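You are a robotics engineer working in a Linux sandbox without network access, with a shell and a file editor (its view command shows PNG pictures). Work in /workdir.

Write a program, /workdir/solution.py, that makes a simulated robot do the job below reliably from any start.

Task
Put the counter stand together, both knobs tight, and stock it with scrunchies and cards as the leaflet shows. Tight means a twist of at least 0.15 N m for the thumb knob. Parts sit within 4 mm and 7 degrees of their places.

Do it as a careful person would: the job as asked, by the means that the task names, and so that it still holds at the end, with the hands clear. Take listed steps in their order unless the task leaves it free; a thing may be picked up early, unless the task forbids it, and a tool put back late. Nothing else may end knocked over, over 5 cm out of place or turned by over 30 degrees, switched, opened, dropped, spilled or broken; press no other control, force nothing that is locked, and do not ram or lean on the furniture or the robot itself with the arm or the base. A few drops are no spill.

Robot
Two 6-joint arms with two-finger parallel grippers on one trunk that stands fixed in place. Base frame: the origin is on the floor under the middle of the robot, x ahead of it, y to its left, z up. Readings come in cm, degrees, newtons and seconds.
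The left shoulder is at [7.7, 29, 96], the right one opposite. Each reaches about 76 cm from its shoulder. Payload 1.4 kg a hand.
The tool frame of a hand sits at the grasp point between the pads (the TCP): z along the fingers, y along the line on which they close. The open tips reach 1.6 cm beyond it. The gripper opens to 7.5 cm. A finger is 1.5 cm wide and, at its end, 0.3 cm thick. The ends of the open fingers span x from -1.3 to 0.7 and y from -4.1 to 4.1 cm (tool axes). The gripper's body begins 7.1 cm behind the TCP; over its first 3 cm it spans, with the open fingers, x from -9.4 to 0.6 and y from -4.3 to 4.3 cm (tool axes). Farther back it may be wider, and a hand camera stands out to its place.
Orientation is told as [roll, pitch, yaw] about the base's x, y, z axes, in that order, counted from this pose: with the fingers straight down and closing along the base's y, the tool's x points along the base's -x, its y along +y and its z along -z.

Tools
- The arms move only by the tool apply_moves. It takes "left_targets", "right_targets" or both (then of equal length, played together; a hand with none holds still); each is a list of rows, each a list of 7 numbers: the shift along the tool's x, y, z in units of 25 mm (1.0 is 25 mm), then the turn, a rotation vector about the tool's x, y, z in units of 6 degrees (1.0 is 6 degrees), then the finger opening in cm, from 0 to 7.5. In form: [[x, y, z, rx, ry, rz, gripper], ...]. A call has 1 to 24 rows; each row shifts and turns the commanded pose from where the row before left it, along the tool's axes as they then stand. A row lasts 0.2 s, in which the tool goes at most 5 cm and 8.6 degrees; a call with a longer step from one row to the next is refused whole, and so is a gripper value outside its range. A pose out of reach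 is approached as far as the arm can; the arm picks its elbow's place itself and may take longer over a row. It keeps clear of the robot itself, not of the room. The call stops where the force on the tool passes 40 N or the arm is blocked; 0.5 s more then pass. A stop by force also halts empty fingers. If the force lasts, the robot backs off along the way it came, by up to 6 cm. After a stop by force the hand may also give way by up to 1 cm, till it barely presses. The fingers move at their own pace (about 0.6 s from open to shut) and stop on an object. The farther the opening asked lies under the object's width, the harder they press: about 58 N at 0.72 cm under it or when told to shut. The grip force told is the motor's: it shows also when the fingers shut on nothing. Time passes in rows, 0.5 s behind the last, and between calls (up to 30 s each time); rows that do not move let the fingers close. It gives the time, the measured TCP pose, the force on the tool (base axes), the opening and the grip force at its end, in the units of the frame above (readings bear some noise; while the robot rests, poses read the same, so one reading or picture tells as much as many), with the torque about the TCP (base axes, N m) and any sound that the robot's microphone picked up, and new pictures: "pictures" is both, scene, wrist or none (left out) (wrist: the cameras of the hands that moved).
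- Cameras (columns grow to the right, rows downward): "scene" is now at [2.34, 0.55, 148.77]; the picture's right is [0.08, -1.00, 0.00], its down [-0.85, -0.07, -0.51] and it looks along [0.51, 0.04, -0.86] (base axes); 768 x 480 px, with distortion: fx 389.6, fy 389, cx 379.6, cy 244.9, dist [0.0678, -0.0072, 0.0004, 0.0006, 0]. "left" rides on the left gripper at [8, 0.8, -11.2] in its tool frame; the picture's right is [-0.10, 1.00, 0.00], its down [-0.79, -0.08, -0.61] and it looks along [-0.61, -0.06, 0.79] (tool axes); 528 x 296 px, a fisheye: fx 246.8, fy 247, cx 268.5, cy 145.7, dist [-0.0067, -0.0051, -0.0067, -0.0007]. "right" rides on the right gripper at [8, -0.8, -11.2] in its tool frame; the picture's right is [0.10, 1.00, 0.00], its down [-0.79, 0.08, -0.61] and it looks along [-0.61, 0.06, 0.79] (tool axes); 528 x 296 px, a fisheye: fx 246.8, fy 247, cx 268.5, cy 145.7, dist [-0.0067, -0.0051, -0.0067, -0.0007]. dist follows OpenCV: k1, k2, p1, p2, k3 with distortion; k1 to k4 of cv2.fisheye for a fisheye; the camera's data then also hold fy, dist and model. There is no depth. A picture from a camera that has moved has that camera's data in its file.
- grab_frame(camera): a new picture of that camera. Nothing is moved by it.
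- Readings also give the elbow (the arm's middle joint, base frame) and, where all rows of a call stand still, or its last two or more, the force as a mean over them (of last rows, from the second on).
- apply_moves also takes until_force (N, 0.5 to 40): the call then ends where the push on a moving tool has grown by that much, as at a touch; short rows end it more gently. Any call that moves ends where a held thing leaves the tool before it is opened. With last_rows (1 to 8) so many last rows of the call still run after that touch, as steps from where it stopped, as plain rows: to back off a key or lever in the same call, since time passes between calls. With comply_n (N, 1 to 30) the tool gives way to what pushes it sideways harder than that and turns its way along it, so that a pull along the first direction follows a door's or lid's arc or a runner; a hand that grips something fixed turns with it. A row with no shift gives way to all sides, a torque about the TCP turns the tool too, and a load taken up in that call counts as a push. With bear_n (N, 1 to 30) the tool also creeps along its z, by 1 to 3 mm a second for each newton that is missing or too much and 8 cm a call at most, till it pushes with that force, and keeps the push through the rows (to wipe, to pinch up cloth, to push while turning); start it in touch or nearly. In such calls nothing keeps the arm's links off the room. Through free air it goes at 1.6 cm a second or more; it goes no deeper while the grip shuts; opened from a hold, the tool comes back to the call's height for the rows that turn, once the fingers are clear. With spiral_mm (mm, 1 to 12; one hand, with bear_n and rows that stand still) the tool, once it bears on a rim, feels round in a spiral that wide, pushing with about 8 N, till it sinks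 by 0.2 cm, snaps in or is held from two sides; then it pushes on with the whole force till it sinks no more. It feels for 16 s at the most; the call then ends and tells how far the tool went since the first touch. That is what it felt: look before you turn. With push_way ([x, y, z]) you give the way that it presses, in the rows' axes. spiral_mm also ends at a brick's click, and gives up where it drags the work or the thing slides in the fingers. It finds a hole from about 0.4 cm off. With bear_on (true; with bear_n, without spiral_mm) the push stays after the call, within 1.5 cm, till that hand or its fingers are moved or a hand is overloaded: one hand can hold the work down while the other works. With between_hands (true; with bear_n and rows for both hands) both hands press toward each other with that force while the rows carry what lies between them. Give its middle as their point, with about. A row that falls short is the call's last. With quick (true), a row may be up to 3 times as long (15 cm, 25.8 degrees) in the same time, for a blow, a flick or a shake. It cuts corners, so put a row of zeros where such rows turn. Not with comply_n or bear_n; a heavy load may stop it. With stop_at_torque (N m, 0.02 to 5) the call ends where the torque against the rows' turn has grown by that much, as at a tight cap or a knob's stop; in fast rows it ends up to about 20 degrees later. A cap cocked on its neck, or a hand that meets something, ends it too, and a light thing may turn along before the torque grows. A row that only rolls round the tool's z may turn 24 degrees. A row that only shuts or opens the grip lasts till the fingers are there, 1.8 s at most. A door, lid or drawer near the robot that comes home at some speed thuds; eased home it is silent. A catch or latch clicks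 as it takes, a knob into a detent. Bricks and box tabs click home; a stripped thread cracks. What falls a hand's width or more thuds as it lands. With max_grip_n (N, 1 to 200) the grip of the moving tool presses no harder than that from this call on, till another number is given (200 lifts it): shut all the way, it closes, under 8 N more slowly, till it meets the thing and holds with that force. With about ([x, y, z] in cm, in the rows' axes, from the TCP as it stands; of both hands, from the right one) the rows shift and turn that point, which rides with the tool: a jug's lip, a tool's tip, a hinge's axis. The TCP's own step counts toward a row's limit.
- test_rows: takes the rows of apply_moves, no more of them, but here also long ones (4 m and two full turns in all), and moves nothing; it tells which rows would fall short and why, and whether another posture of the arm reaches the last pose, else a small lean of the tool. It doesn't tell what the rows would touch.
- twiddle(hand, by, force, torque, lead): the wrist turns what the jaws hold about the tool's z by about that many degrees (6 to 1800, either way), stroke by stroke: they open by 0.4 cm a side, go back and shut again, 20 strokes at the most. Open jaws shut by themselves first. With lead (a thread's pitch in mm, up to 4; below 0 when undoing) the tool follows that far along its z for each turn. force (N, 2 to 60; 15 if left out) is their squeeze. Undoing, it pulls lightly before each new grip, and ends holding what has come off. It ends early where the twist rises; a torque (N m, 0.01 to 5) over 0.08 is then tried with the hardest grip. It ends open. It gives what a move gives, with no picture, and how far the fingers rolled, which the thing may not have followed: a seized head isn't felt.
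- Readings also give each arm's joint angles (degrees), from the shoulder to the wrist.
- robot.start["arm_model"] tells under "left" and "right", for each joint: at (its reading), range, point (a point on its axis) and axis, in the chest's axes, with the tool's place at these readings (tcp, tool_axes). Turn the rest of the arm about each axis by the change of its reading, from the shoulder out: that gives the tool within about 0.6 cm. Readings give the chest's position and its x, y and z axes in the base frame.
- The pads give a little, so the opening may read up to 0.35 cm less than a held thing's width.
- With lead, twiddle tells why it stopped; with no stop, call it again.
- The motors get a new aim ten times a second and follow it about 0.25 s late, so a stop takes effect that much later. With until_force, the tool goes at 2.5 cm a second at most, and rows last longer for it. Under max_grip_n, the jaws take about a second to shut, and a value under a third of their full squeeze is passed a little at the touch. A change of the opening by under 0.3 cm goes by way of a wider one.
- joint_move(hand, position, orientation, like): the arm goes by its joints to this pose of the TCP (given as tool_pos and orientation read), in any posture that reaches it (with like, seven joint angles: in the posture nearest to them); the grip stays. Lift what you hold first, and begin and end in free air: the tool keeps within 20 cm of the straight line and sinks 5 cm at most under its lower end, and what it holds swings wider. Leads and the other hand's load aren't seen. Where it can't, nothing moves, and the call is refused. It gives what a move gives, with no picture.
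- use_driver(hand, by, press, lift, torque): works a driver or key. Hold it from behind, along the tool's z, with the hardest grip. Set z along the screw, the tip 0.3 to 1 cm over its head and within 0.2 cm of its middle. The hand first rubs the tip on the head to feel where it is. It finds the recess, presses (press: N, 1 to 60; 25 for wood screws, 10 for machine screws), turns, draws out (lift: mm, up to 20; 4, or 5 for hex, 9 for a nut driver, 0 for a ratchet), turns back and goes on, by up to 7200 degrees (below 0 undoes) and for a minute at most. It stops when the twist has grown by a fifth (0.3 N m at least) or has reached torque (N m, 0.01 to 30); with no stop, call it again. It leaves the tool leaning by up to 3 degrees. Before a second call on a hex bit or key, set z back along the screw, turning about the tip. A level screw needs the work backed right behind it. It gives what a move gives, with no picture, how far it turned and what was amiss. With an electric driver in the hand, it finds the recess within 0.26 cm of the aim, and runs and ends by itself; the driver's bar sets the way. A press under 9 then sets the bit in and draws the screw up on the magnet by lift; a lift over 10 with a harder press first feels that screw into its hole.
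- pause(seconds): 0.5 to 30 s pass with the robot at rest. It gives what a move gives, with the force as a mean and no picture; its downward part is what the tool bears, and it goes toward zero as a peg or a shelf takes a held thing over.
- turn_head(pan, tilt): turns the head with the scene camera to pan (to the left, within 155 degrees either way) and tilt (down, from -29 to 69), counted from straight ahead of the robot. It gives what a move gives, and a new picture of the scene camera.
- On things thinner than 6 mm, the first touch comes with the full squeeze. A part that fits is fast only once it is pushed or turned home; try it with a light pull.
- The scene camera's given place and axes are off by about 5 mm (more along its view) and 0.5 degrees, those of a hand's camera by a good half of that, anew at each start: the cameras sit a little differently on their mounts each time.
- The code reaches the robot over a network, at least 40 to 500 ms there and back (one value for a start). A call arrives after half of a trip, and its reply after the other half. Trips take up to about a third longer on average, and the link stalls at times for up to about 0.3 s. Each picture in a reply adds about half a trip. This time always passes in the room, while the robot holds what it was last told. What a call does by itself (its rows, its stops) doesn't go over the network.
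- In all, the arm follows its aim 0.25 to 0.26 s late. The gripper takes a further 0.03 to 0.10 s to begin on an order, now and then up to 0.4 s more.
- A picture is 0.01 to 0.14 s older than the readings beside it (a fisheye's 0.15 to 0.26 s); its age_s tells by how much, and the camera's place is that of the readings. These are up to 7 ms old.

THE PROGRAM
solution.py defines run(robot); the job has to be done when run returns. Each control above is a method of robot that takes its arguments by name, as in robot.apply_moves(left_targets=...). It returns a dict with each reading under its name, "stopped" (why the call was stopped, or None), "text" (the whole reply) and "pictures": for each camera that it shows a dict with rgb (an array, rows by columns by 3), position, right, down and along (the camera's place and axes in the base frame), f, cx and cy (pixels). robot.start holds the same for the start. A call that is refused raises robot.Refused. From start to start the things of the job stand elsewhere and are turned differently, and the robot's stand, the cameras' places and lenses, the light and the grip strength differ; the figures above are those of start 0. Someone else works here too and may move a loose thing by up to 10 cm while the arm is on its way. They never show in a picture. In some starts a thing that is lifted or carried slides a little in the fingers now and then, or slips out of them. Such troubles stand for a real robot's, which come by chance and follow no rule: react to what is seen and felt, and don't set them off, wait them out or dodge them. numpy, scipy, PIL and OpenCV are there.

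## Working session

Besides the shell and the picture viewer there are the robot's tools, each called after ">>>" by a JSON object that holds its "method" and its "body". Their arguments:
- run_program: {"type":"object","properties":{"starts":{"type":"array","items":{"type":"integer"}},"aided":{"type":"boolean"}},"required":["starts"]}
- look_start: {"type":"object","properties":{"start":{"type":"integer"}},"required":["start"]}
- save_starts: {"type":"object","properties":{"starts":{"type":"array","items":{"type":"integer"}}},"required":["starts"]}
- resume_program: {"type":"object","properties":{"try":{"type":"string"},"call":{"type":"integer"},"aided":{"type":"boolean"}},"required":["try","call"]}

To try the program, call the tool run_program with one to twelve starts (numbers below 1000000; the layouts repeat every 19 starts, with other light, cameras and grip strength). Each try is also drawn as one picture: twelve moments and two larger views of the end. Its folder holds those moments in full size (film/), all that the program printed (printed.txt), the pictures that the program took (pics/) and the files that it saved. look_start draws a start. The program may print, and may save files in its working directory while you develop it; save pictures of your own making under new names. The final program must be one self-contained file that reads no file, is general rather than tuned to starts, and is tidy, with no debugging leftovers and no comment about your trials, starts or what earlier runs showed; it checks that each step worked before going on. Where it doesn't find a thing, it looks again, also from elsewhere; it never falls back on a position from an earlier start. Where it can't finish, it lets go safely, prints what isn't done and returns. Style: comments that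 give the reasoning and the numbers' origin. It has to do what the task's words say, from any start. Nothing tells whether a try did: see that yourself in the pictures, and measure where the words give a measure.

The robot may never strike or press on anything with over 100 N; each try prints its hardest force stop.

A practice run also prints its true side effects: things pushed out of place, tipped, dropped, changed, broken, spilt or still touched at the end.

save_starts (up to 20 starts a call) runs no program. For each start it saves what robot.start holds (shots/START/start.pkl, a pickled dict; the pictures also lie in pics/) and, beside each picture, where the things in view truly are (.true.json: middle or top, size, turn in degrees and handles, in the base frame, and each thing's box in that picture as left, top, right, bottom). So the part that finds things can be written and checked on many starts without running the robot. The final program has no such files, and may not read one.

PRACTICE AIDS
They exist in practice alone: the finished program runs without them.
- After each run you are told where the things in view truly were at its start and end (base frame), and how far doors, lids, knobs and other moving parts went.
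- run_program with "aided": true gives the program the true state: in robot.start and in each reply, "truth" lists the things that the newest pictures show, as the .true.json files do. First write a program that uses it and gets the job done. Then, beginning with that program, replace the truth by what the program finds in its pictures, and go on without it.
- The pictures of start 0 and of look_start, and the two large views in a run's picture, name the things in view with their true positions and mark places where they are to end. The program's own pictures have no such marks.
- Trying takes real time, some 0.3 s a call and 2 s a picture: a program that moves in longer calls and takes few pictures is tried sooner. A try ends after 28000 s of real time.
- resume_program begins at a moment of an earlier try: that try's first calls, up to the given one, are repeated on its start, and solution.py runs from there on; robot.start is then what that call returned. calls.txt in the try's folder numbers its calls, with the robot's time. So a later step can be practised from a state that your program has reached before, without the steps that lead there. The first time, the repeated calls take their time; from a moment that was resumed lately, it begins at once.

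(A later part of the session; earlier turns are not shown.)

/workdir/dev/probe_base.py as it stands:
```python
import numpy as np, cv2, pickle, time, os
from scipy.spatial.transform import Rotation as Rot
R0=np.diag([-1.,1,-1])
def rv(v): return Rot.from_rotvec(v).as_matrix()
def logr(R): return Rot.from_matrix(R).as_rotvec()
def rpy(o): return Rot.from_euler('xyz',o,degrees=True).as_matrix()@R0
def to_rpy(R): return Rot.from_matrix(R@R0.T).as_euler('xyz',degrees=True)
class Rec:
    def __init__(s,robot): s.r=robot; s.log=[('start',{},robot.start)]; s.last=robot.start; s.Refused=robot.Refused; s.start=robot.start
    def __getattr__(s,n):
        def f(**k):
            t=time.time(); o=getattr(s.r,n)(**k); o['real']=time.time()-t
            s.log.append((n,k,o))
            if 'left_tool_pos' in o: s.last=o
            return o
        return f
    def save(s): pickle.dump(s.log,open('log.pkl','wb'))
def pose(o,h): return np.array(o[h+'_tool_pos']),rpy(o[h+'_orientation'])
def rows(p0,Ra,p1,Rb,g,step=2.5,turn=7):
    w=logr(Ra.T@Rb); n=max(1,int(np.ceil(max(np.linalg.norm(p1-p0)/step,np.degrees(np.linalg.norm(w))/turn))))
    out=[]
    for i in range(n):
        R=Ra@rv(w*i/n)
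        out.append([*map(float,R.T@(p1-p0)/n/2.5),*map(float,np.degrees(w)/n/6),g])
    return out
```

```bash
cd /workdir/dev && cat >> probe_base.py <<'EOF'
def Rx(a): c,s=np.cos(a),np.sin(a); return np.array([[1,0,0],[0,c,-s],[0,s,c]])
def Ry(a): c,s=np.cos(a),np.sin(a); return np.array([[c,0,s],[0,1,0],[-s,0,c]])
def Rz(a): c,s=np.cos(a),np.sin(a); return np.array([[c,-s,0],[s,c,0],[0,0,1]])
SG={'left':1,'right':-1}
TZ=np.array([[0,0,1.],[0,1,0],[-1,0,0]])
def canon(h,j):
    s=-SG[h]; return np.radians([s*j[0],j[1],j[3]-90,j[4],-s*(j[5]-90),s*j[6]])
def fk(h,q):
    R=Rz(q[0]); p=np.array([6,30*SG[h],96.])+R@[2,0,0]
    R=R@Ry(q[1]); p=p+R@[0,0,26.4]
    R=R@Ry(q[2]); p=p+R@[24.5,0,6]
    R=R@Ry(q[3]); p=p+R@[7.4,0,0]
    R=R@Rz(q[4])@Rx(q[5])
    return p+R@[16.63,0,-4.4],R@TZ
LO=np.radians([-140,-88,-88,-88,-88,-118]);HI=np.radians([140,118,85,88,88,118])
def ik(h,p,Rt):
    R=Rt@TZ.T; w=p-R@[16.63,0,-4.4]-[6,30*SG[h],96]
    q0=np.arctan2(w[1],w[0]); M=Rz(-q0)@R
    c=np.arctan2(-M[2,0],M[0,0]); q4=np.arcsin(np.clip(M[1,0],-1,1)); q5=np.arctan2(-M[1,2],M[1,1])
    r=np.hypot(w[0],w[1])-2-7.4*np.cos(c); z=w[2]+7.4*np.sin(c)
    L=np.hypot(24.5,6); d=np.hypot(r,z)
    if d>26.4+L-0.3: return None
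    q1=np.arctan2(r,z)-np.arccos((26.4**2+d*d-L*L)/(2*26.4*d))
    b=np.arctan2(-(z-26.4*np.cos(q1)),r-26.4*np.sin(q1))+np.arctan2(6,24.5)
    q=np.array([q0,q1,b-q1,c-b,q4,q5])
    if (q<LO+.02).any() or (q>HI-.02).any(): return None
    return q
def tool(yaw,tilt,roll=0): return Rz(np.radians(yaw))@Ry(-np.radians(tilt))@R0@Rz(np.radians(roll))
class Mover:
    def __init__(s,r,h): s.r=r;s.h=h;s.p,s.R=pose(r.last,h);s.g=7.5
    def go(s,ways,**k):
        rw=[]
        for p,R in ways:
            p=np.array(p,float); rw+=rows(s.p,s.R,p,R,s.g,4,8); s.p,s.R=p,R
        while rw:
            o=s.r.apply_moves(**{s.h+'_targets':rw[:24]},**(k if len(rw)<=24 else {})); rw=rw[24:]
            if o['stopped']: print('STOP',o['stopped']); s.p,s.R=pose(o,s.h); break
        p,R=pose(o,s.h); o['cmd']=(s.p,s.R)
        print(s.h,o['t'],np.round(p-s.p,2),np.round(np.degrees(logr(R@s.R.T)),2),round(o['real'],1))
        return o
EOF
cat > /tmp/body.py <<'EOF'
def plan(truth):
    T={}
    for t in truth: T.setdefault(t['name'].split()[-1] if 'card' not in t['name'] else t['name'],[]).append(t)
    def at(t,l): return np.array(t['centre'])+Rz(np.radians(t['yaw']+90))@l
    pl,ra=T['plinth'][0],T['rail'][0]
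    cards=sorted(T['hang card'],key=lambda t:t['centre'][0]); front=sorted(cards[:2],key=lambda t:t['centre'][1])
    sc=min(T['scrunchie'],key=lambda t:t['centre'][0]); up=max(T['upright'],key=lambda t:t['centre'][0])
    V={'left':[],'right':[]}
    def add(h,P,yaw,tilt,back,roll=0):
        for dt in range(0,60,5):
            R=tool(yaw,tilt+dt,roll); p=np.array(P)-back*R@[-.58,0,.81]
            if ik(h,p,R) is not None: V[h].append((p,R)); return
        print('no view',h,P,yaw,tilt)
    add('left',sc['centre'],0,0,6)
    add('left',sc['centre'],0,35,9)
    add('left',np.add(up['centre'],[0,-6,0]),0,0,6)
    add('left',up['centre'],0,-20,12)
    add('left',at(pl,[0,0,0]),0,0,25)
    add('left',at(pl,[0,5,0]),-50,10,20)
    add('left',at(pl,[3,11.5,1.3]),0,0,6)
    add('left',at(pl,[-1,18,1.3]),-60,0,7)
    add('left',at(pl,[0,5,5]),-20,35,22)
    add('left',at(pl,[20,8,16]),-15,40,14)
    add('left',at(pl,[0,5,5]),-20,45,22,40)
    add('left',at(pl,[0,5,5]),-20,45,22,-40)
    add('left',at(pl,[0,8,5]),30,20,16)
    add('right',np.add(front[0]['centre'],[0,0,2]),front[0]['yaw']+90,40,5)
    add('right',np.add(front[0]['centre'],[0,0,2]),front[0]['yaw']+175,30,8)
    add('right',np.add(cards[2]['centre'],[0,0,2]),front[0]['yaw']+90,0,9)
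    add('right',at(pl,[0,0,0]),0,0,25)
    add('right',at(ra,[3,-11,0]),ra['yaw']+90,-20,6)
    add('right',at(ra,[0,0,0]),ra['yaw']+90,-25,9)
    add('right',at(ra,[0,0,0]),ra['yaw']+90,30,9)
    add('right',at(ra,[1,-8,0]),ra['yaw']+180,20,8)
    add('right',at(pl,[0,-5,0]),50,10,20)
    add('right',at(pl,[3,-11.5,1.3]),0,0,6)
    add('right',at(pl,[0,-5,5]),20,35,22)
    add('right',at(pl,[20,-8,16]),15,40,14)
    add('right',at(pl,[0,-5,5]),20,45,22,40)
    add('right',at(pl,[0,-5,5]),20,45,22,-40)
    return V
def run(robot):
    r=Rec(robot)
    try:
        V=plan(robot.start['truth'])
        M={h:Mover(r,h) for h in V}
        for h,m in M.items(): m.go([([20,50*SG[h],98],tool(0,0))])
        r.turn_head(pan=0,tilt=55)
        for h,m in M.items():
            for p,R in V[h]:
                w=[]
                if min(m.p[2],p[2])<88:
                    if m.p[2]<88: w.append(([m.p[0],m.p[1],88],m.R))
                    if p[2]<88: w.append(([p[0],p[1],88],R))
                m.go(w+[(p,R),(p,R)],pictures='wrist')
            m.go([([m.p[0],m.p[1],95],m.R),([20,50*SG[h],98],tool(0,0))])
        m.go([([25,-25,90],tool(0,0))])
        for g in (4.4,1.6,0):
            r.apply_moves(right_targets=[[0]*6+[g]]*3,pictures='wrist')
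    finally: r.save()
EOF
cat probe_base.py /tmp/body.py > ../solution.py; cd ..; python3 -c "
import solution,json
for s in (8,4,5):
    V=solution.plan(sum([json.load(open(f'shots/{s}/pics/000_{c}.true.json'))['things'] for c in ['scene']],[]))
    print(s,[len(v) for v in V.values()])
"; (top -b -d 20 -n 15 | grep -A6 "PID USER" > /tmp/top.txt &)
```

```text
8 [13, 14]
no view right [ 45.8 -37.1  80.8] 100.0 30
4 [13, 13]
no view left [32.1, 33.9, 74.7] 0 35
5 [12, 14]
/workdir/solution.py:48: RuntimeWarning: invalid value encountered in arccos
  q1=np.arctan2(r,z)-np.arccos((26.4**2+d*d-L*L)/(2*26.4*d))
```

>>> {"method": "run_program", "body": {"starts": [8,5,13], "aided": true}}

```text
start 8: the program ran to its end; ended at 69 s after 36 calls; force stops 0; side effects: none; picture: runs/003_start8/film.png
truly, at the start (base frame, cm): stand plinth middle [51.8, -1.0, 75.3], turned -84.0 degrees; stand upright middle [23.3, 12.6, 74.8], turned 91.0 degrees; scrunchie post middle [39.6, 16.7, 78.4], turned -109.0 degrees; stand upright middle [32.9, 13.8, 74.8], turned 96.0 degrees; scrunchie post middle [41.6, 10.0, 78.4], turned -92.0 degrees; hook rail middle [33.3, -10.0, 75.3], turned -90.0 degrees; header card middle [49.6, -36.9, 77.6], turned -103.0 degrees; hang card middle [40.3, -39.1, 78.8], turned -103.0 degrees; hang card middle [35.7, -29.4, 78.8], turned -103.0 degrees; hang card middle [33.8, -37.6, 78.8], turned -103.0 degrees; hang card middle [42.1, -30.9, 78.8], turned -103.0 degrees; stand scrunchie middle [50.5, 44.7, 74.7], turned -4.0 degrees; stand scrunchie middle [29.6, 28.0, 74.7], turned 32.0 degrees; stand scrunchie middle [62.7, 29.0, 74.7], turned 112.0 degrees; stand scrunchie middle [36.1, 47.6, 74.7], turned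 64.0 degrees; stand scrunchie middle [67.5, 39.9, 74.7], turned -25.0 degrees
truly, at the end (base frame, cm): stand plinth middle [51.8, -1.0, 75.3], turned -84.0 degrees; stand upright middle [23.3, 12.6, 74.8], turned 91.0 degrees; scrunchie post middle [39.6, 16.7, 78.4], turned -109.0 degrees; stand upright middle [32.9, 13.8, 74.8], turned 96.0 degrees; scrunchie post middle [41.6, 10.0, 78.4], turned -92.0 degrees; hook rail middle [33.3, -10.0, 75.3], turned -90.0 degrees; header card middle [49.6, -36.9, 77.6], turned -103.0 degrees; hang card middle [40.3, -39.1, 78.8], turned -103.0 degrees; hang card middle [35.7, -29.4, 78.8], turned -103.0 degrees; hang card middle [33.8, -37.6, 78.8], turned -103.0 degrees; hang card middle [42.1, -30.9, 78.8], turned -103.0 degrees; stand scrunchie middle [50.5, 44.7, 74.7], turned -4.0 degrees; stand scrunchie middle [29.6, 28.0, 74.7], turned 32.0 degrees; stand scrunchie middle [62.7, 29.0, 74.7], turned 112.0 degrees; stand scrunchie middle [36.1, 47.6, 74.7], turned 64.0 degrees; stand scrunchie middle [67.5, 39.9, 74.7], turned -25.0 degrees
solution.py:48: RuntimeWarning: invalid value encountered in arccos
  q1=np.arctan2(r,z)-np.arccos((26.4**2+d*d-L*L)/(2*26.4*d))
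left 2.4 [-0.28 -0.25 -0.13] [-0.   0.8  0.1] 1.6
right 5.1 [-0.34  0.28  0.03] [-0.2  0.6 -0.1] 1.7
left 9.1 [0.16 0.03 0.33] [-0.2 -0.4 -0.2] 1.8
left 10.7 [ 4.07e+00 -1.00e-02  1.20e+01] [-0.   33.2  -0.34] 1.5
left 12.7 [ 5.73  8.75 15.59] [ 0.2  13.4  -0.02] 2.2
left 13.5 [5.46 2.75 8.95] [ 0.19 -6.6  -0.06] 1.6
left 14.3 [-0.4  17.52  1.15] [ 1.00e-01  1.83e+01 -1.00e-02] 1.1
left 16.5 [-2.37 17.24 -0.13] [ 0.36 17.8   0.15] 2.1
left 18.3 [-5.11 18.37  4.68] [ -3.7   15.26 -12.81] 1.6
left 19.1 [-1.89  8.8   3.9 ] [ 4.47 15.39 46.91] 1.5
left 19.9 [13.13 18.09 -1.38] [ 9.04 49.06  5.1 ] 1.2
left 20.9 [-12.79  16.58  -8.51] [ 8.13 54.23  0.15] 1.3
left 22.6 [-6.25 15.02 12.84] [ 8.17 54.38  6.22] 1.7
left 23.4 [-0.63 30.41 12.84] [ 29.09  33.28 -71.39] 1.1
left 24.2 [-10.18  32.92   9.56] [ -7.82  27.09 -81.13] 1.3
left 25.0 [  9.38 -16.77   0.88] [ -9.55   8.07 -50.29] 0.5
right 27.2 [ 0.34 -0.17  2.05] [ 0.01 -0.31  0.06] 1.7
right 30.8 [ 0.28 -0.05  2.04] [-0.19 -0.58 -0.35] 2.1
right 34.2 [-0.03 -0.01  1.62] [ 0.35 -0.28  0.3 ] 3.0
right 37.0 [ 0.1  -0.19  1.97] [ 0.9  -0.1   0.28] 2.1
right 39.4 [ 0.23 -0.04  2.11] [-0.28 -0.7  -0.1 ] 1.8
right 41.4 [0.26 0.01 2.03] [-0.09 -0.9   0.24] 1.4
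right 44.1 [0.12 0.36 2.7 ] [ 0.61 -0.    0.15] 1.8
right 48.5 [0.24 0.05 2.77] [-0.3  -0.47 -0.37] 3.0
right 51.1 [-0.07 -0.12  2.57] [ 0.29 -0.12  0.22] 1.9
right 53.1 [-1.25 -0.57  9.43] [ 0.73 -0.56  7.26] 1.9
right 54.0 [17.69  0.24  2.69] [ -6.51  29.35 -12.3 ] 1.0
right 55.0 [-8.84 -2.45 -4.  ] [-5.99 34.11 -7.38] 1.1
right 57.6 [-8.03  1.5  12.3 ] [-6.1  33.61 -7.64] 1.7
right 60.8 [-10.4    0.72  11.69] [-6.15 33.27 -8.46] 2.5
right 62.4 [ 9.46 28.42  8.23] [-0.65 -7.96 45.41] 1.0
right 64.4 [-8.54 24.66  7.58] [-0.33 -7.24 44.77] 0.8

start 5: the program ran to its end; ended at 88 s after 35 calls; force stops 0; side effects: none; picture: runs/003_start5/film.png
truly, at the start (base frame, cm): stand plinth middle [54.2, 4.9, 75.3], turned -96.0 degrees; stand upright middle [23.2, 12.3, 74.8], turned 87.0 degrees; scrunchie post middle [36.8, 21.2, 78.4], turned -127.0 degrees; stand upright middle [31.8, 16.1, 74.8], turned 88.0 degrees; scrunchie post middle [39.7, 12.5, 78.4], turned -90.0 degrees; hook rail middle [36.4, -8.2, 75.3], turned -78.0 degrees; header card middle [61.7, -34.2, 77.6], turned -99.0 degrees; hang card middle [52.4, -37.0, 78.8], turned -99.0 degrees; hang card middle [47.3, -27.6, 78.8], turned -99.0 degrees; hang card middle [45.9, -35.9, 78.8], turned -99.0 degrees; hang card middle [53.8, -28.7, 78.8], turned -99.0 degrees; stand scrunchie middle [62.7, 32.2, 74.7], turned -117.0 degrees; stand scrunchie middle [32.1, 33.9, 74.7], turned -12.0 degrees; stand scrunchie middle [52.0, 35.1, 74.7], turned 167.0 degrees; stand scrunchie middle [39.7, 52.5, 74.7], turned -103.0 degrees; stand scrunchie middle [57.8, 53.4, 74.7], turned -43.0 degrees
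truly, at the end (base frame, cm): stand plinth middle [54.2, 4.9, 75.3], turned -96.0 degrees; stand upright middle [23.2, 12.3, 74.8], turned 87.0 degrees; scrunchie post middle [36.8, 21.2, 78.4], turned -127.0 degrees; stand upright middle [31.8, 16.1, 74.8], turned 88.0 degrees; scrunchie post middle [39.7, 12.5, 78.4], turned -90.0 degrees; hook rail middle [36.4, -8.2, 75.3], turned -78.0 degrees; header card middle [61.7, -34.2, 77.6], turned -99.0 degrees; hang card middle [52.4, -37.0, 78.8], turned -99.0 degrees; hang card middle [47.3, -27.6, 78.8], turned -99.0 degrees; hang card middle [45.9, -35.9, 78.8], turned -99.0 degrees; hang card middle [53.8, -28.7, 78.8], turned -99.0 degrees; stand scrunchie middle [62.7, 32.2, 74.7], turned -117.0 degrees; stand scrunchie middle [32.1, 33.9, 74.7], turned -12.0 degrees; stand scrunchie middle [52.0, 35.1, 74.7], turned 167.0 degrees; stand scrunchie middle [39.7, 52.5, 74.7], turned -103.0 degrees; stand scrunchie middle [57.8, 53.4, 74.7], turned -43.0 degrees
no view left [32.1, 33.9, 74.7] 0 35
left 2.2 [-0.35 -0.04  0.05] [0.6 0.4 0.3] 1.0
right 4.0 [-0.04  0.2  -0.04] [ 0.1  0.8 -0.3] 0.7
left 8.7 [0.42 0.2  0.31] [ 0.3 -0.6 -0.3] 2.2
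left 12.6 [ 0.26 -0.17  0.49] [-0.7 -0.4 -0.2] 2.2
left 15.4 [ 0.26 -0.04  0.37] [ 0.19 -1.   -0.07] 2.8
left 17.8 [ 0.03  0.25 -0.05] [-0.7  -0.2  -0.06] 1.9
left 20.6 [ 0.02 -0.11  0.19] [ 0.42 -0.03  0.25] 2.8
left 23.8 [ 0.27 -0.04  0.75] [-0.4  -0.6  -0.37] 2.2
left 27.6 [-0.08 -0.2  -0.53] [0.01 0.58 0.1 ] 3.0
left 31.0 [ 0.2  -0.04 -0.21] [ 0.06  0.4  -0.56] 3.0
left 34.0 [ 0.07 -0.28  0.39] [-0.25 -0.66  0.04] 2.4
left 37.0 [ 0.24 -0.15  0.59] [-0.12 -0.55  0.19] 2.3
left 40.8 [ 0.25 -0.1   0.45] [-0.09 -0.29 -0.42] 2.7
left 43.3 [-0.16 -0.09  0.19] [-0.57 -0.33 -0.84] 1.9
left 47.5 [ 0.04 -0.37  0.01] [ 0.4 -0.4  0.3] 2.1
right 50.4 [ 0.32 -0.12  0.23] [-0.2  -0.27  0.27] 1.9
right 54.6 [0.26 0.14 0.81] [ 0.07 -0.55 -0.1 ] 2.5
right 58.6 [-0.02 -0.12  0.29] [ 0.25 -0.34  0.  ] 2.4
right 62.2 [ 0.14 -0.02  0.34] [0.69 0.1  0.42] 2.4
right 64.7 [-0.37  1.38  7.22] [ 0.16 -2.21 -0.7 ] 1.8
right 66.1 [ 5.55 -8.68  4.41] [ 0.12 -2.02 -0.7 ] 1.6
right 67.5 [11.09 -7.54  9.42] [-10.11  47.23  -0.79] 1.2
right 68.9 [-0.91  4.81  8.61] [-35.63  23.14 -87.19] 1.2
right 70.3 [-5.05 -6.48 -0.78] [-15.05  24.6  -37.87] 1.2
right 71.9 [-11.45 -10.66   7.73] [-3.93 26.96  4.79] 1.3
right 73.3 [  6.16 -10.42   0.92] [-13.91  50.13 -14.7 ] 1.3
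right 74.9 [-19.78  -8.93  -6.29] [-12.7   55.52 -10.16] 1.4
right 77.1 [ -3.17 -10.22  10.67] [-18.35  55.14   5.27] 1.9
right 78.6 [-8.78  5.2  10.67] [  5.09  56.25 -75.09] 1.7
right 80.0 [ 9.38 40.65 -1.29] [ -3.82  13.22 -16.  ] 0.9
right 81.6 [ 7.16 22.42  3.63] [ -3.12  12.61 -15.92] 1.1

start 13: the program ran to its end; ended at 84 s after 36 calls; force stops 0; side effects: none; picture: runs/003_start13/film.png
truly, at the start (base frame, cm): stand plinth middle [56.9, 2.8, 75.3], turned -92.0 degrees; stand upright middle [30.5, 21.2, 74.8], turned 100.0 degrees; scrunchie post middle [45.6, 24.4, 78.4], turned -59.0 degrees; stand upright middle [39.0, 22.3, 74.8], turned 95.0 degrees; scrunchie post middle [47.5, 15.3, 78.4], turned -110.0 degrees; hook rail middle [31.6, -4.8, 75.3], turned -71.0 degrees; header card middle [52.7, -30.1, 77.6], turned -95.0 degrees; hang card middle [43.7, -33.5, 78.8], turned -95.0 degrees; hang card middle [37.8, -24.6, 78.8], turned -95.0 degrees; hang card middle [37.2, -33.0, 78.8], turned -95.0 degrees; hang card middle [44.4, -25.2, 78.8], turned -95.0 degrees; stand scrunchie middle [50.4, 39.4, 74.7], turned -82.0 degrees; stand scrunchie middle [40.9, 40.2, 74.7], turned -173.0 degrees; stand scrunchie middle [67.8, 29.8, 74.7], turned 26.0 degrees; stand scrunchie middle [39.7, 52.0, 74.7], turned -35.0 degrees; stand scrunchie middle [51.1, 48.7, 74.7], turned -78.0 degrees
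truly, at the end (base frame, cm): stand plinth middle [56.9, 2.8, 75.3], turned -92.0 degrees; stand upright middle [30.5, 21.2, 74.8], turned 100.0 degrees; scrunchie post middle [45.6, 24.4, 78.4], turned -59.0 degrees; stand upright middle [39.0, 22.3, 74.8], turned 95.0 degrees; scrunchie post middle [47.5, 15.3, 78.4], turned -110.0 degrees; hook rail middle [31.6, -4.8, 75.3], turned -71.0 degrees; header card middle [52.7, -30.1, 77.6], turned -95.0 degrees; hang card middle [43.7, -33.6, 78.8], turned -95.0 degrees; hang card middle [38.0, -24.7, 78.8], turned -95.0 degrees; hang card middle [37.2, -33.0, 78.8], turned -95.0 degrees; hang card middle [44.4, -25.2, 78.8], turned -95.0 degrees; stand scrunchie middle [50.4, 39.4, 74.7], turned -82.0 degrees; stand scrunchie middle [40.9, 40.2, 74.7], turned -173.0 degrees; stand scrunchie middle [67.8, 29.8, 74.7], turned 26.0 degrees; stand scrunchie middle [39.7, 52.0, 74.7], turned -35.0 degrees; stand scrunchie middle [51.1, 48.7, 74.7], turned -78.0 degrees
left 2.1 [-0.38 -0.36 -0.06] [-0.5  0.5  0. ] 1.1
right 3.5 [-0.05  0.07 -0.44] [-0.1  0.9 -0.3] 0.8
left 7.1 [0.18 0.26 0.63] [ 0.3 -0.6 -0.3] 1.6
left 10.1 [0.14 0.18 0.29] [ 0.41 -0.   -0.01] 2.1
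left 13.9 [0.21 0.07 0.51] [ 0.  -0.7  0. ] 2.7
left 16.1 [ 0.22 -0.06  0.47] [ 0.47 -0.9   0.23] 2.4
left 18.3 [-0.04 -0.17  0.17] [-0.7  -0.3  -0.36] 2.1
left 20.4 [-0.07  0.06 -0.4 ] [0.62 0.66 0.38] 2.2
left 23.1 [ 0.2  -0.05  0.79] [-0.29 -0.4  -0.08] 2.3
left 25.1 [ 2.85 -5.13  4.61] [ -5.64 -11.26  26.05] 2.2
left 25.9 [19.11  4.5  -1.57] [ 14.6   21.   -12.45] 1.3
left 26.9 [-7.74  5.84 -8.11] [ 15.66  26.72 -17.2 ] 1.4
left 29.3 [-6.31 13.49  8.46] [ 15.87  29.57 -17.37] 2.4
left 32.5 [-10.82  15.78   8.81] [ 15.35  29.17 -17.86] 3.0
left 34.5 [-12.05  12.84   2.82] [ 15.06  28.55 -17.67] 1.9
left 35.3 [ 14.69 -33.52  -4.56] [23.02  3.51  7.6 ] 0.7
right 37.6 [ 0.18 -0.06  0.19] [ 0.19 -0.42  0.09] 1.7
right 41.2 [0.25 0.07 0.53] [ 0.28 -0.75 -0.2 ] 2.4
right 44.6 [-0.06 -0.09  0.08] [ 0.18 -0.22  0.1 ] 2.2
right 47.0 [-0.11 -6.73 -0.57] [ 0.8   1.8  -0.37] 1.6
right 49.2 [-1.66 -6.65  3.2 ] [-0.73  3.66 -1.29] 2.4
right 51.2 [-0.26 -6.61 -0.03] [ 0.41  1.3  -0.29] 1.6
right 54.0 [-0.48 -6.27  2.25] [ 0.69  1.81 -0.72] 2.1
right 58.4 [-0.64 -6.38  1.99] [ 0.32  1.58 -1.38] 2.8
right 61.4 [-0.42 -6.91  1.44] [ 0.61  1.03 -0.59] 1.9
right 64.0 [-0.3  -7.05  1.74] [ 0.39  1.   -0.7 ] 1.8
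right 66.4 [-0.19 -6.77  1.56] [ 0.01  2.01 -1.65] 1.8
right 68.8 [-0.32 -6.96  1.18] [ 0.06  1.36 -1.38] 1.7
right 71.4 [-0.09 -6.61  2.05] [ 0.38  1.39 -0.45] 2.7
right 74.6 [-0.5  -6.67  1.85] [ 0.13  1.43 -1.3 ] 2.4
right 77.8 [-0.69 -5.93  2.03] [ 0.01  1.3  -1.2 ] 1.7
right 79.7 [-0.48 -6.56  2.17] [ 0.01  1.2  -0.7 ] 0.9
```

```bash
cd /workdir; sed -n 9,32p /tmp/top.txt; ls runs; cat runs/*start8/printed.txt
```

```text
002_start7
003_start13
003_start5
003_start8
solution.py:48: RuntimeWarning: invalid value encountered in arccos
  q1=np.arctan2(r,z)-np.arccos((26.4**2+d*d-L*L)/(2*26.4*d))
left 2.4 [-0.28 -0.25 -0.13] [-0.   0.8  0.1] 1.6
right 5.1 [-0.34  0.28  0.03] [-0.2  0.6 -0.1] 1.7
left 9.1 [0.16 0.03 0.33] [-0.2 -0.4 -0.2] 1.8
left 10.7 [ 4.07e+00 -1.00e-02  1.20e+01] [-0.   33.2  -0.34] 1.5
left 12.7 [ 5.73  8.75 15.59] [ 0.2  13.4  -0.02] 2.2
left 13.5 [5.46 2.75 8.95] [ 0.19 -6.6  -0.06] 1.6
left 14.3 [-0.4  17.52  1.15] [ 1.00e-01  1.83e+01 -1.00e-02] 1.1
left 16.5 [-2.37 17.24 -0.13] [ 0.36 17.8   0.15] 2.1
left 18.3 [-5.11 18.37  4.68] [ -3.7   15.26 -12.81] 1.6
left 19.1 [-1.89  8.8   3.9 ] [ 4.47 15.39 46.91] 1.5
left 19.9 [13.13 18.09 -1.38] [ 9.04 49.06  5.1 ] 1.2
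left 20.9 [-12.79  16.58  -8.51] [ 8.13 54.23  0.15] 1.3
left 22.6 [-6.25 15.02 12.84] [ 8.17 54.38  6.22] 1.7
left 23.4 [-0.63 30.41 12.84] [ 29.09  33.28 -71.39] 1.1
left 24.2 [-10.18  32.92   9.56] [ -7.82  27.09 -81.13] 1.3
left 25.0 [  9.38 -16.77   0.88] [ -9.55   8.07 -50.29] 0.5
right 27.2 [ 0.34 -0.17  2.05] [ 0.01 -0.31  0.06] 1.7
right 30.8 [ 0.28 -0.05  2.04] [-0.19 -0.58 -0.35] 2.1
right 34.2 [-0.03 -0.01  1.62] [ 0.35 -0.28  0.3 ] 3.0
right 37.0 [ 0.1  -0.19  1.97] [ 0.9  -0.1   0.28] 2.1
right 39.4 [ 0.23 -0.04  2.11] [-0.28 -0.7  -0.1 ] 1.8
right 41.4 [0.26 0.01 2.03] [-0.09 -0.9   0.24] 1.4
right 44.1 [0.12 0.36 2.7 ] [ 0.61 -0.    0.15] 1.8
right 48.5 [0.24 0.05 2.77] [-0.3  -0.47 -0.37] 3.0
right 51.1 [-0.07 -0.12  2.57] [ 0.29 -0.12  0.22] 1.9
right 53.1 [-1.25 -0.57  9.43] [ 0.73 -0.56  7.26] 1.9
right 54.0 [17.69  0.24  2.69] [ -6.51  29.35 -12.3 ] 1.0
right 55.0 [-8.84 -2.45 -4.  ] [-5.99 34.11 -7.38] 1.1
right 57.6 [-8.03  1.5  12.3 ] [-6.1  33.61 -7.64] 1.7
right 60.8 [-10.4    0.72  11.69] [-6.15 33.27 -8.46] 2.5
right 62.4 [ 9.46 28.42  8.23] [-0.65 -7.96 45.41] 1.0
right 64.4 [-8.54 24.66  7.58] [-0.33 -7.24 44.77] 0.8
```

```bash
cd /workdir; cat > /tmp/a.py <<'EOF'
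import pickle,numpy as np,sys
sys.path.insert(0,'dev')
from probe_base import *
np.set_printoptions(precision=3,suppress=True,linewidth=200)
std=None
for st in (8,5,13):
  L=pickle.load(open(f'runs/003_start{st}/log.pkl','rb'))
  seen=0
  for i,(n,k,o) in enumerate(L):
    ex={a:b for a,b in o.items() if not a.startswith(('left_','right_','chest','head')) and a not in('t','text','truth','pictures','real','cmd','scene','left','right','arm_model','stopped') and 'allow' not in a}
    if ex and (i-seen>1): 
        h='left' if 'left_targets' in k else 'right'
        print(st,i,ex,o[h+'_tool_pos'],o[h+'_orientation'],o[h+'_joint angles'],o['cmd'][0] if 'cmd' in o else '')
    if ex: seen=i
  if st==5:
   for i,(n,k,o) in enumerate(L[:16]):
    h='left'
    if h in o.get('pictures',{}):
        p,R=pose(o,h);c=o['pictures'][h];p2,R2=fk(h,canon(h,o[h+'_joint angles']))
        print(i,R.T@(c['position']-p),R.T@c['along'],p2-p,np.degrees(logr(R2@R.T)))
print(pickle.load(open('runs/002_start7/log.pkl','rb'))[-5][2]['text'])
EOF
python3 /tmp/a.py
```

```text
8 5 {'left hand out of reach, approached as far as the arm can': "row 5 (row 5: the arm would meet the robot's body; short by 0.3 cm and 3.0 degrees)"} [24.82, 27.99, 88.16] [-0.1, -11.8, -0.3] [5.7, -16.1, 0.0, 140.2, 44.1, 91.0, 5.3] [20.754 28.    76.164]
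8 10 {'left hand out of reach, approached as far as the arm can': 'row 6 (row 6: joint 4 at its end (1 is at the shoulder); short by 1.1 cm and 6.0 degrees)'} [44.99, 29.12, 86.14] [-5.5, 14.7, -13.6] [1.6, 58.1, 0.0, 49.7, 87.6, 87.6, -11.6] [50.101 10.751 81.46 ]
8 24 {'right hand out of reach, approached as far as the arm can': "row 11 (row 11: the arm would meet the robot's body; short by 0.8 cm and 0.0 degrees)"} [25.25, -9.64, 81.7] [0.7, -30.0, -0.2] [53.8, 4.3, 0.0, 142.0, 14.4, 113.4, 49.8] [ 25.134 -10.     79.003]
8 27 {'right hand out of reach, approached as far as the arm can': 'row 7 (row 7: joint 4 at its end (1 is at the shoulder); short by 1.4 cm and 7.0 degrees)'} [50.85, -12.69, 90.57] [0.7, -5.6, 7.2] [20.1, 65.6, 0.0, 19.7, 89.1, 90.5, 12.9] [ 52.095 -12.123  81.138]
8 32 {'right hand out of reach, approached as far as the arm can': 'row 5 (row 5: joint 4 at its end (1 is at the shoulder); short by 3.6 cm and 8.0 degrees)'} [29.46, -21.58, 106.23] [-3.6, -6.9, 45.7] [24.0, -0.4, 0.0, 85.3, 87.3, 90.8, -21.6] [ 20. -50.  98.]
5 21 {'right hand out of reach, approached as far as the arm can': 'row 7 (row 7: joint 4 at its end (1 is at the shoulder); short by 1.1 cm and 2.0 degrees)'} [39.68, -17.29, 88.28] [-0.3, 17.8, 11.2] [18.8, 50.5, 0.0, 60.0, 87.2, 88.0, 7.3] [ 40.049 -18.67   81.057]
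0 [  8.123   0.763 -11.108] [-0.61  -0.061  0.79 ] [ 0.006  0.006 -0.014] [ 0.068 -0.047  0.   ]
4 [  8.108   0.755 -11.102] [-0.61 -0.06  0.79] [ 0.012 -0.014  0.002] [ 0.002 -0.062 -0.   ]
5 [  8.096   0.746 -11.107] [-0.609 -0.061  0.791] [-0.004  0.016 -0.017] [0.044 0.013 0.001]
6 [  8.066   0.729 -11.107] [-0.609 -0.061  0.791] [ 0.03  -0.025  0.022] [ 0.019 -0.029 -0.054]
7 [  8.125   0.764 -11.142] [-0.609 -0.06   0.791] [0.002 0.02  0.045] [-0.046 -0.023  0.028]
8 [  8.057   0.661 -11.072] [-0.61  -0.059  0.79 ] [ 0.012  0.004 -0.028] [-0.004 -0.069  0.098]
9 [  8.094   0.78  -11.145] [-0.609 -0.061  0.791] [0.003 0.045 0.015] [0.004 0.034 0.054]
10 [  8.035   0.678 -11.094] [-0.61 -0.06  0.79] [0.015 0.024 0.027] [-0.031 -0.074  0.099]
11 [  8.125   0.748 -11.158] [-0.61 -0.06  0.79] [ 0.015 -0.028  0.011] [ 0.016 -0.077 -0.039]
12 [  8.099   0.758 -11.215] [-0.609 -0.061  0.791] [ 0.001 -0.02   0.043] [-0.055  0.011 -0.061]
13 [  8.033   0.694 -11.208] [-0.61 -0.06  0.79] [0.022 0.017 0.026] [-0.028 -0.04   0.086]
14 [  8.136   0.8   -11.171] [-0.609 -0.061  0.791] [ 0.001  0.013 -0.038] [ 0.021 -0.009  0.042]
15 [  8.099   0.814 -11.163] [-0.608 -0.061  0.791] [-0.035 -0.012  0.019] [-0.076  0.038 -0.067]
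13 11 {'left hand out of reach, approached as far as the arm can': 'row 7 (row 7: joint 4 at its end (1 is at the shoulder); short by 0.6 cm and 4.0 degrees)'} [57.35, 19.21, 86.88] [4.4, -11.7, -34.3] [13.5, 70.8, 0.0, 17.9, 78.8, 90.0, -20.3] [54.499 24.34  82.27 ]
13 17 {'left hand out of reach, approached as far as the arm can': 'row 1 (row 1: joint 4 at its end (1 is at the shoulder); short by 1.1 cm and 0.0 degrees)'} [34.69, 16.48, 93.44] [23.2, 1.9, 8.1] [29.3, 33.2, 0.0, 76.0, 86.8, 107.2, 39.4] [20. 50. 98.]
13 21 {'right hand out of reach, approached as far as the arm can': 'row 9 (row 9: the arm would meet the other arm; short by 3.2 cm and 1.0 degrees)'} [38.99, -3.93, 92.15] [0.8, -8.2, -0.5] [36.5, 35.6, 0.0, 70.2, 67.1, 94.3, 36.7] [39.104  2.8   92.724]
13 24 {'right hand out of reach, approached as far as the arm can': "row 11 (row 11: the arm would meet the robot's body; short by 2.3 cm and 0.0 degrees)"} [23.4, -13.73, 81.25] [1.4, -28.5, 17.6] [47.0, -7.2, 0.0, 155.1, 6.2, 102.2, 26.2] [23.879 -7.458 79.003]
left hand would fall short: row 1, 2, 3, 4 (row 1: joint 4 at its end (1 is at the shoulder); short by 6.1 cm and 0.0 degrees; no clear posture reaches the last pose from here)
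```

```bash
cd /workdir; cat > dev/sheet.py <<'EOF'
import pickle,numpy as np,sys,cv2
def pics(run):
    L=pickle.load(open(f'/workdir/runs/{run}/log.pkl','rb'))
    return [(i,c,p) for i,(n,k,o) in enumerate(L) for c,p in o.get('pictures',{}).items()]
def sheet(ims,cols,fn):
    h=max(i.shape[0] for i in ims);w=max(i.shape[1] for i in ims)
    out=np.zeros((h*((len(ims)+cols-1)//cols),w*cols,3),np.uint8)
    for k,i in enumerate(ims): out[k//cols*h:k//cols*h+i.shape[0],k%cols*w:k%cols*w+i.shape[1]]=i
    cv2.imwrite(fn,out)
if __name__=='__main__':
    ims=[]
    sel=[int(x) for x in sys.argv[2].split(',')]; sc=float(sys.argv[3]); cols=int(sys.argv[4])
    for i,c,p in pics(sys.argv[1]):
        if i in sel:
            im=p['rgb'][:,:,::-1]
            if c!='scene': im=im[::-1,::-1]
            im=cv2.resize(np.ascontiguousarray(im),None,fx=sc,fy=sc,interpolation=cv2.INTER_CUBIC)
            cv2.putText(im,f'{i}{c[0]}',(3,14),0,.5,(0,255,255),1); ims.append(im)
    sheet(ims,cols,'/tmp/s.png')
EOF
python3 dev/sheet.py 003_start5 4,5,6,7,8,9,10,11,12,13,17,18,19,20,21 1 3
```

```text
(no output)
```

View /tmp/s.png

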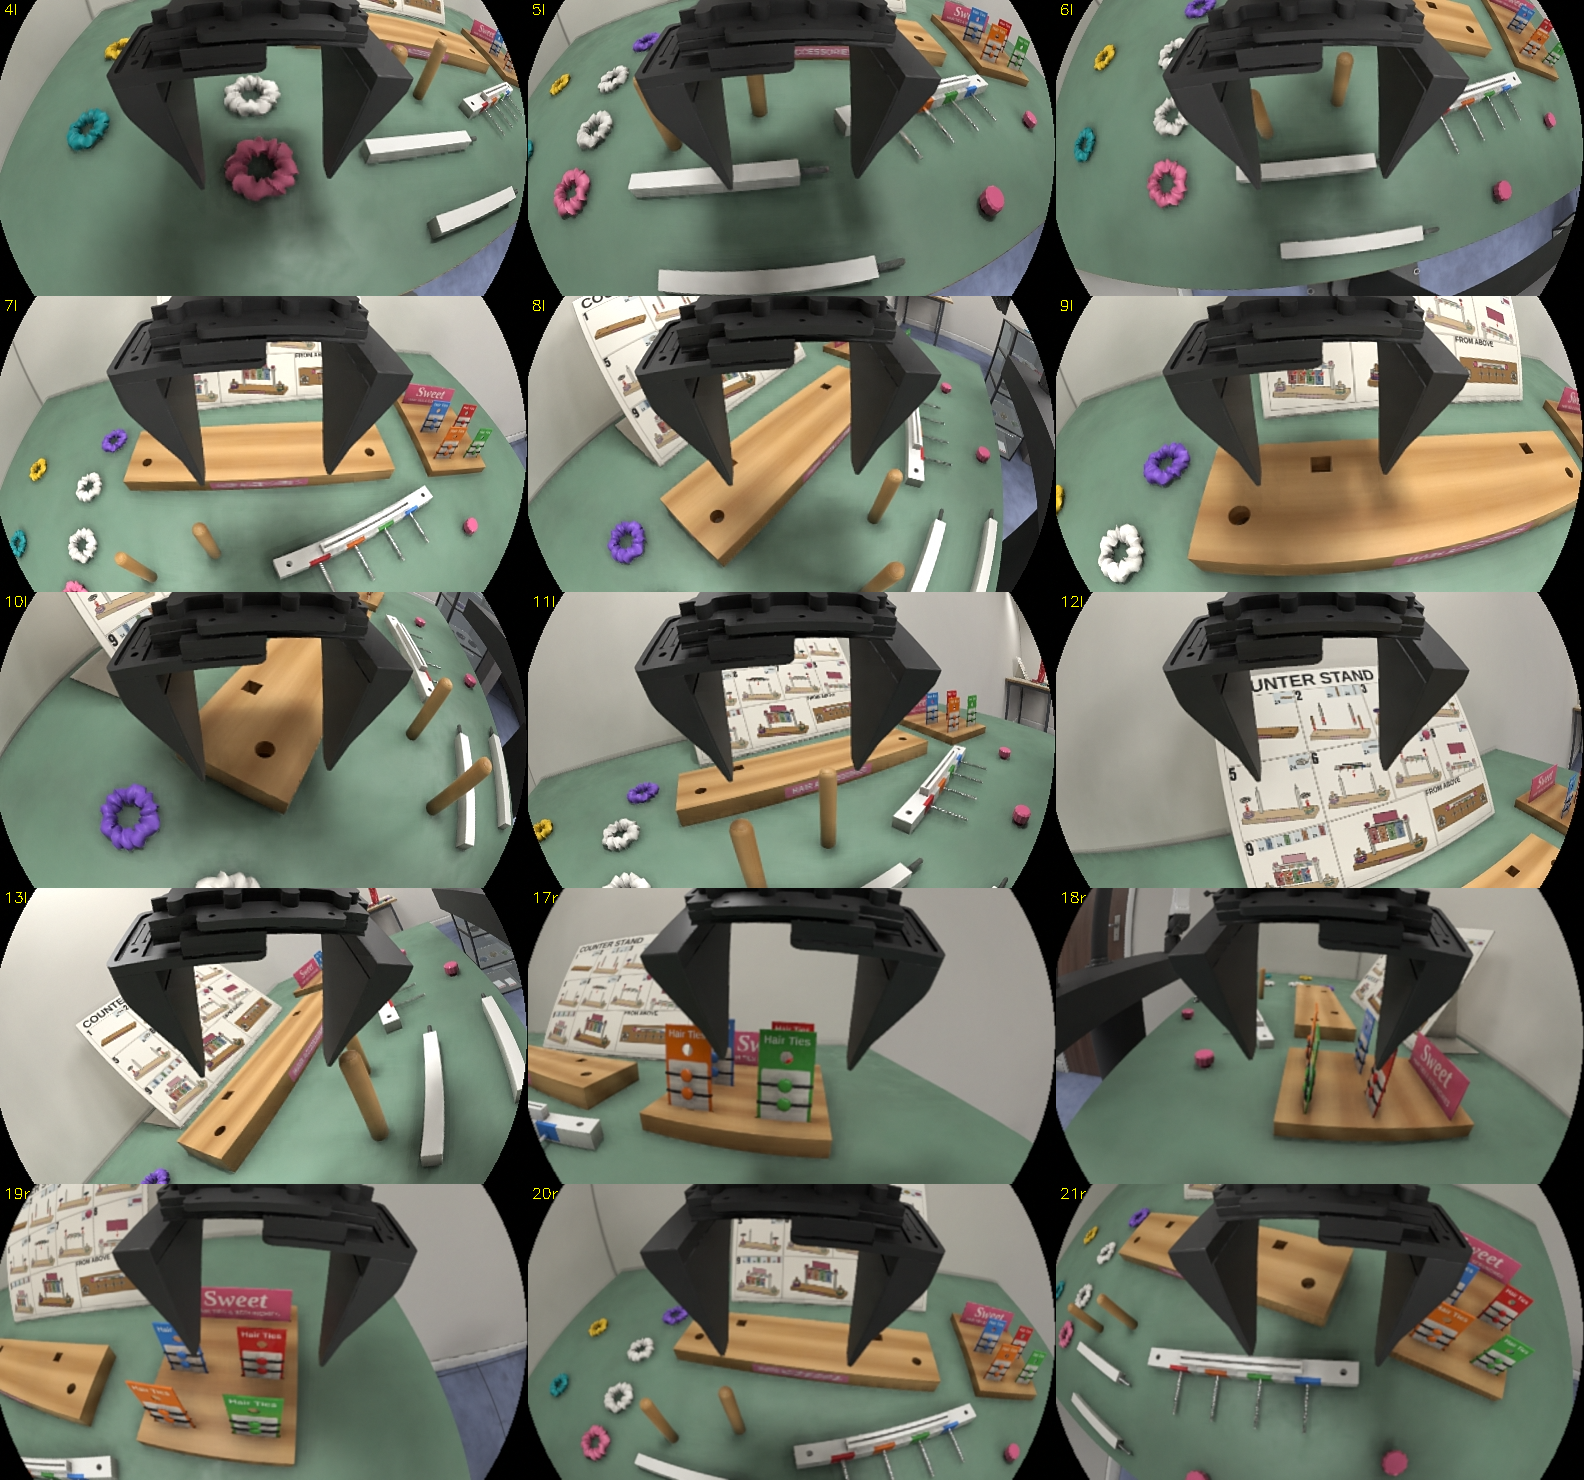

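```bash
cd /workdir; python3 dev/sheet.py 003_start8 19,20,23,24,25,26,33,34,35 1 3; cp /tmp/s.png /tmp/s1.png;  python3 - <<'EOF'
import sys; sys.path.insert(0,'dev')
from sheet import *
P={i:p['rgb'][::-1,::-1,::-1] for i,c,p in pics('003_start5')}
def crop(i,x,y,w=130,h=110): return cv2.resize(np.ascontiguousarray(P[i][y:y+h,x:x+w]),None,fx=4,fy=4,interpolation=cv2.INTER_CUBIC)
sheet([crop(4,195,115),crop(5,220,130),crop(5,398,150),crop(17,190,130),crop(18,230,120),crop(9,165,140)],3,'/tmp/s.png')
EOF
```

```text
(no output)
```

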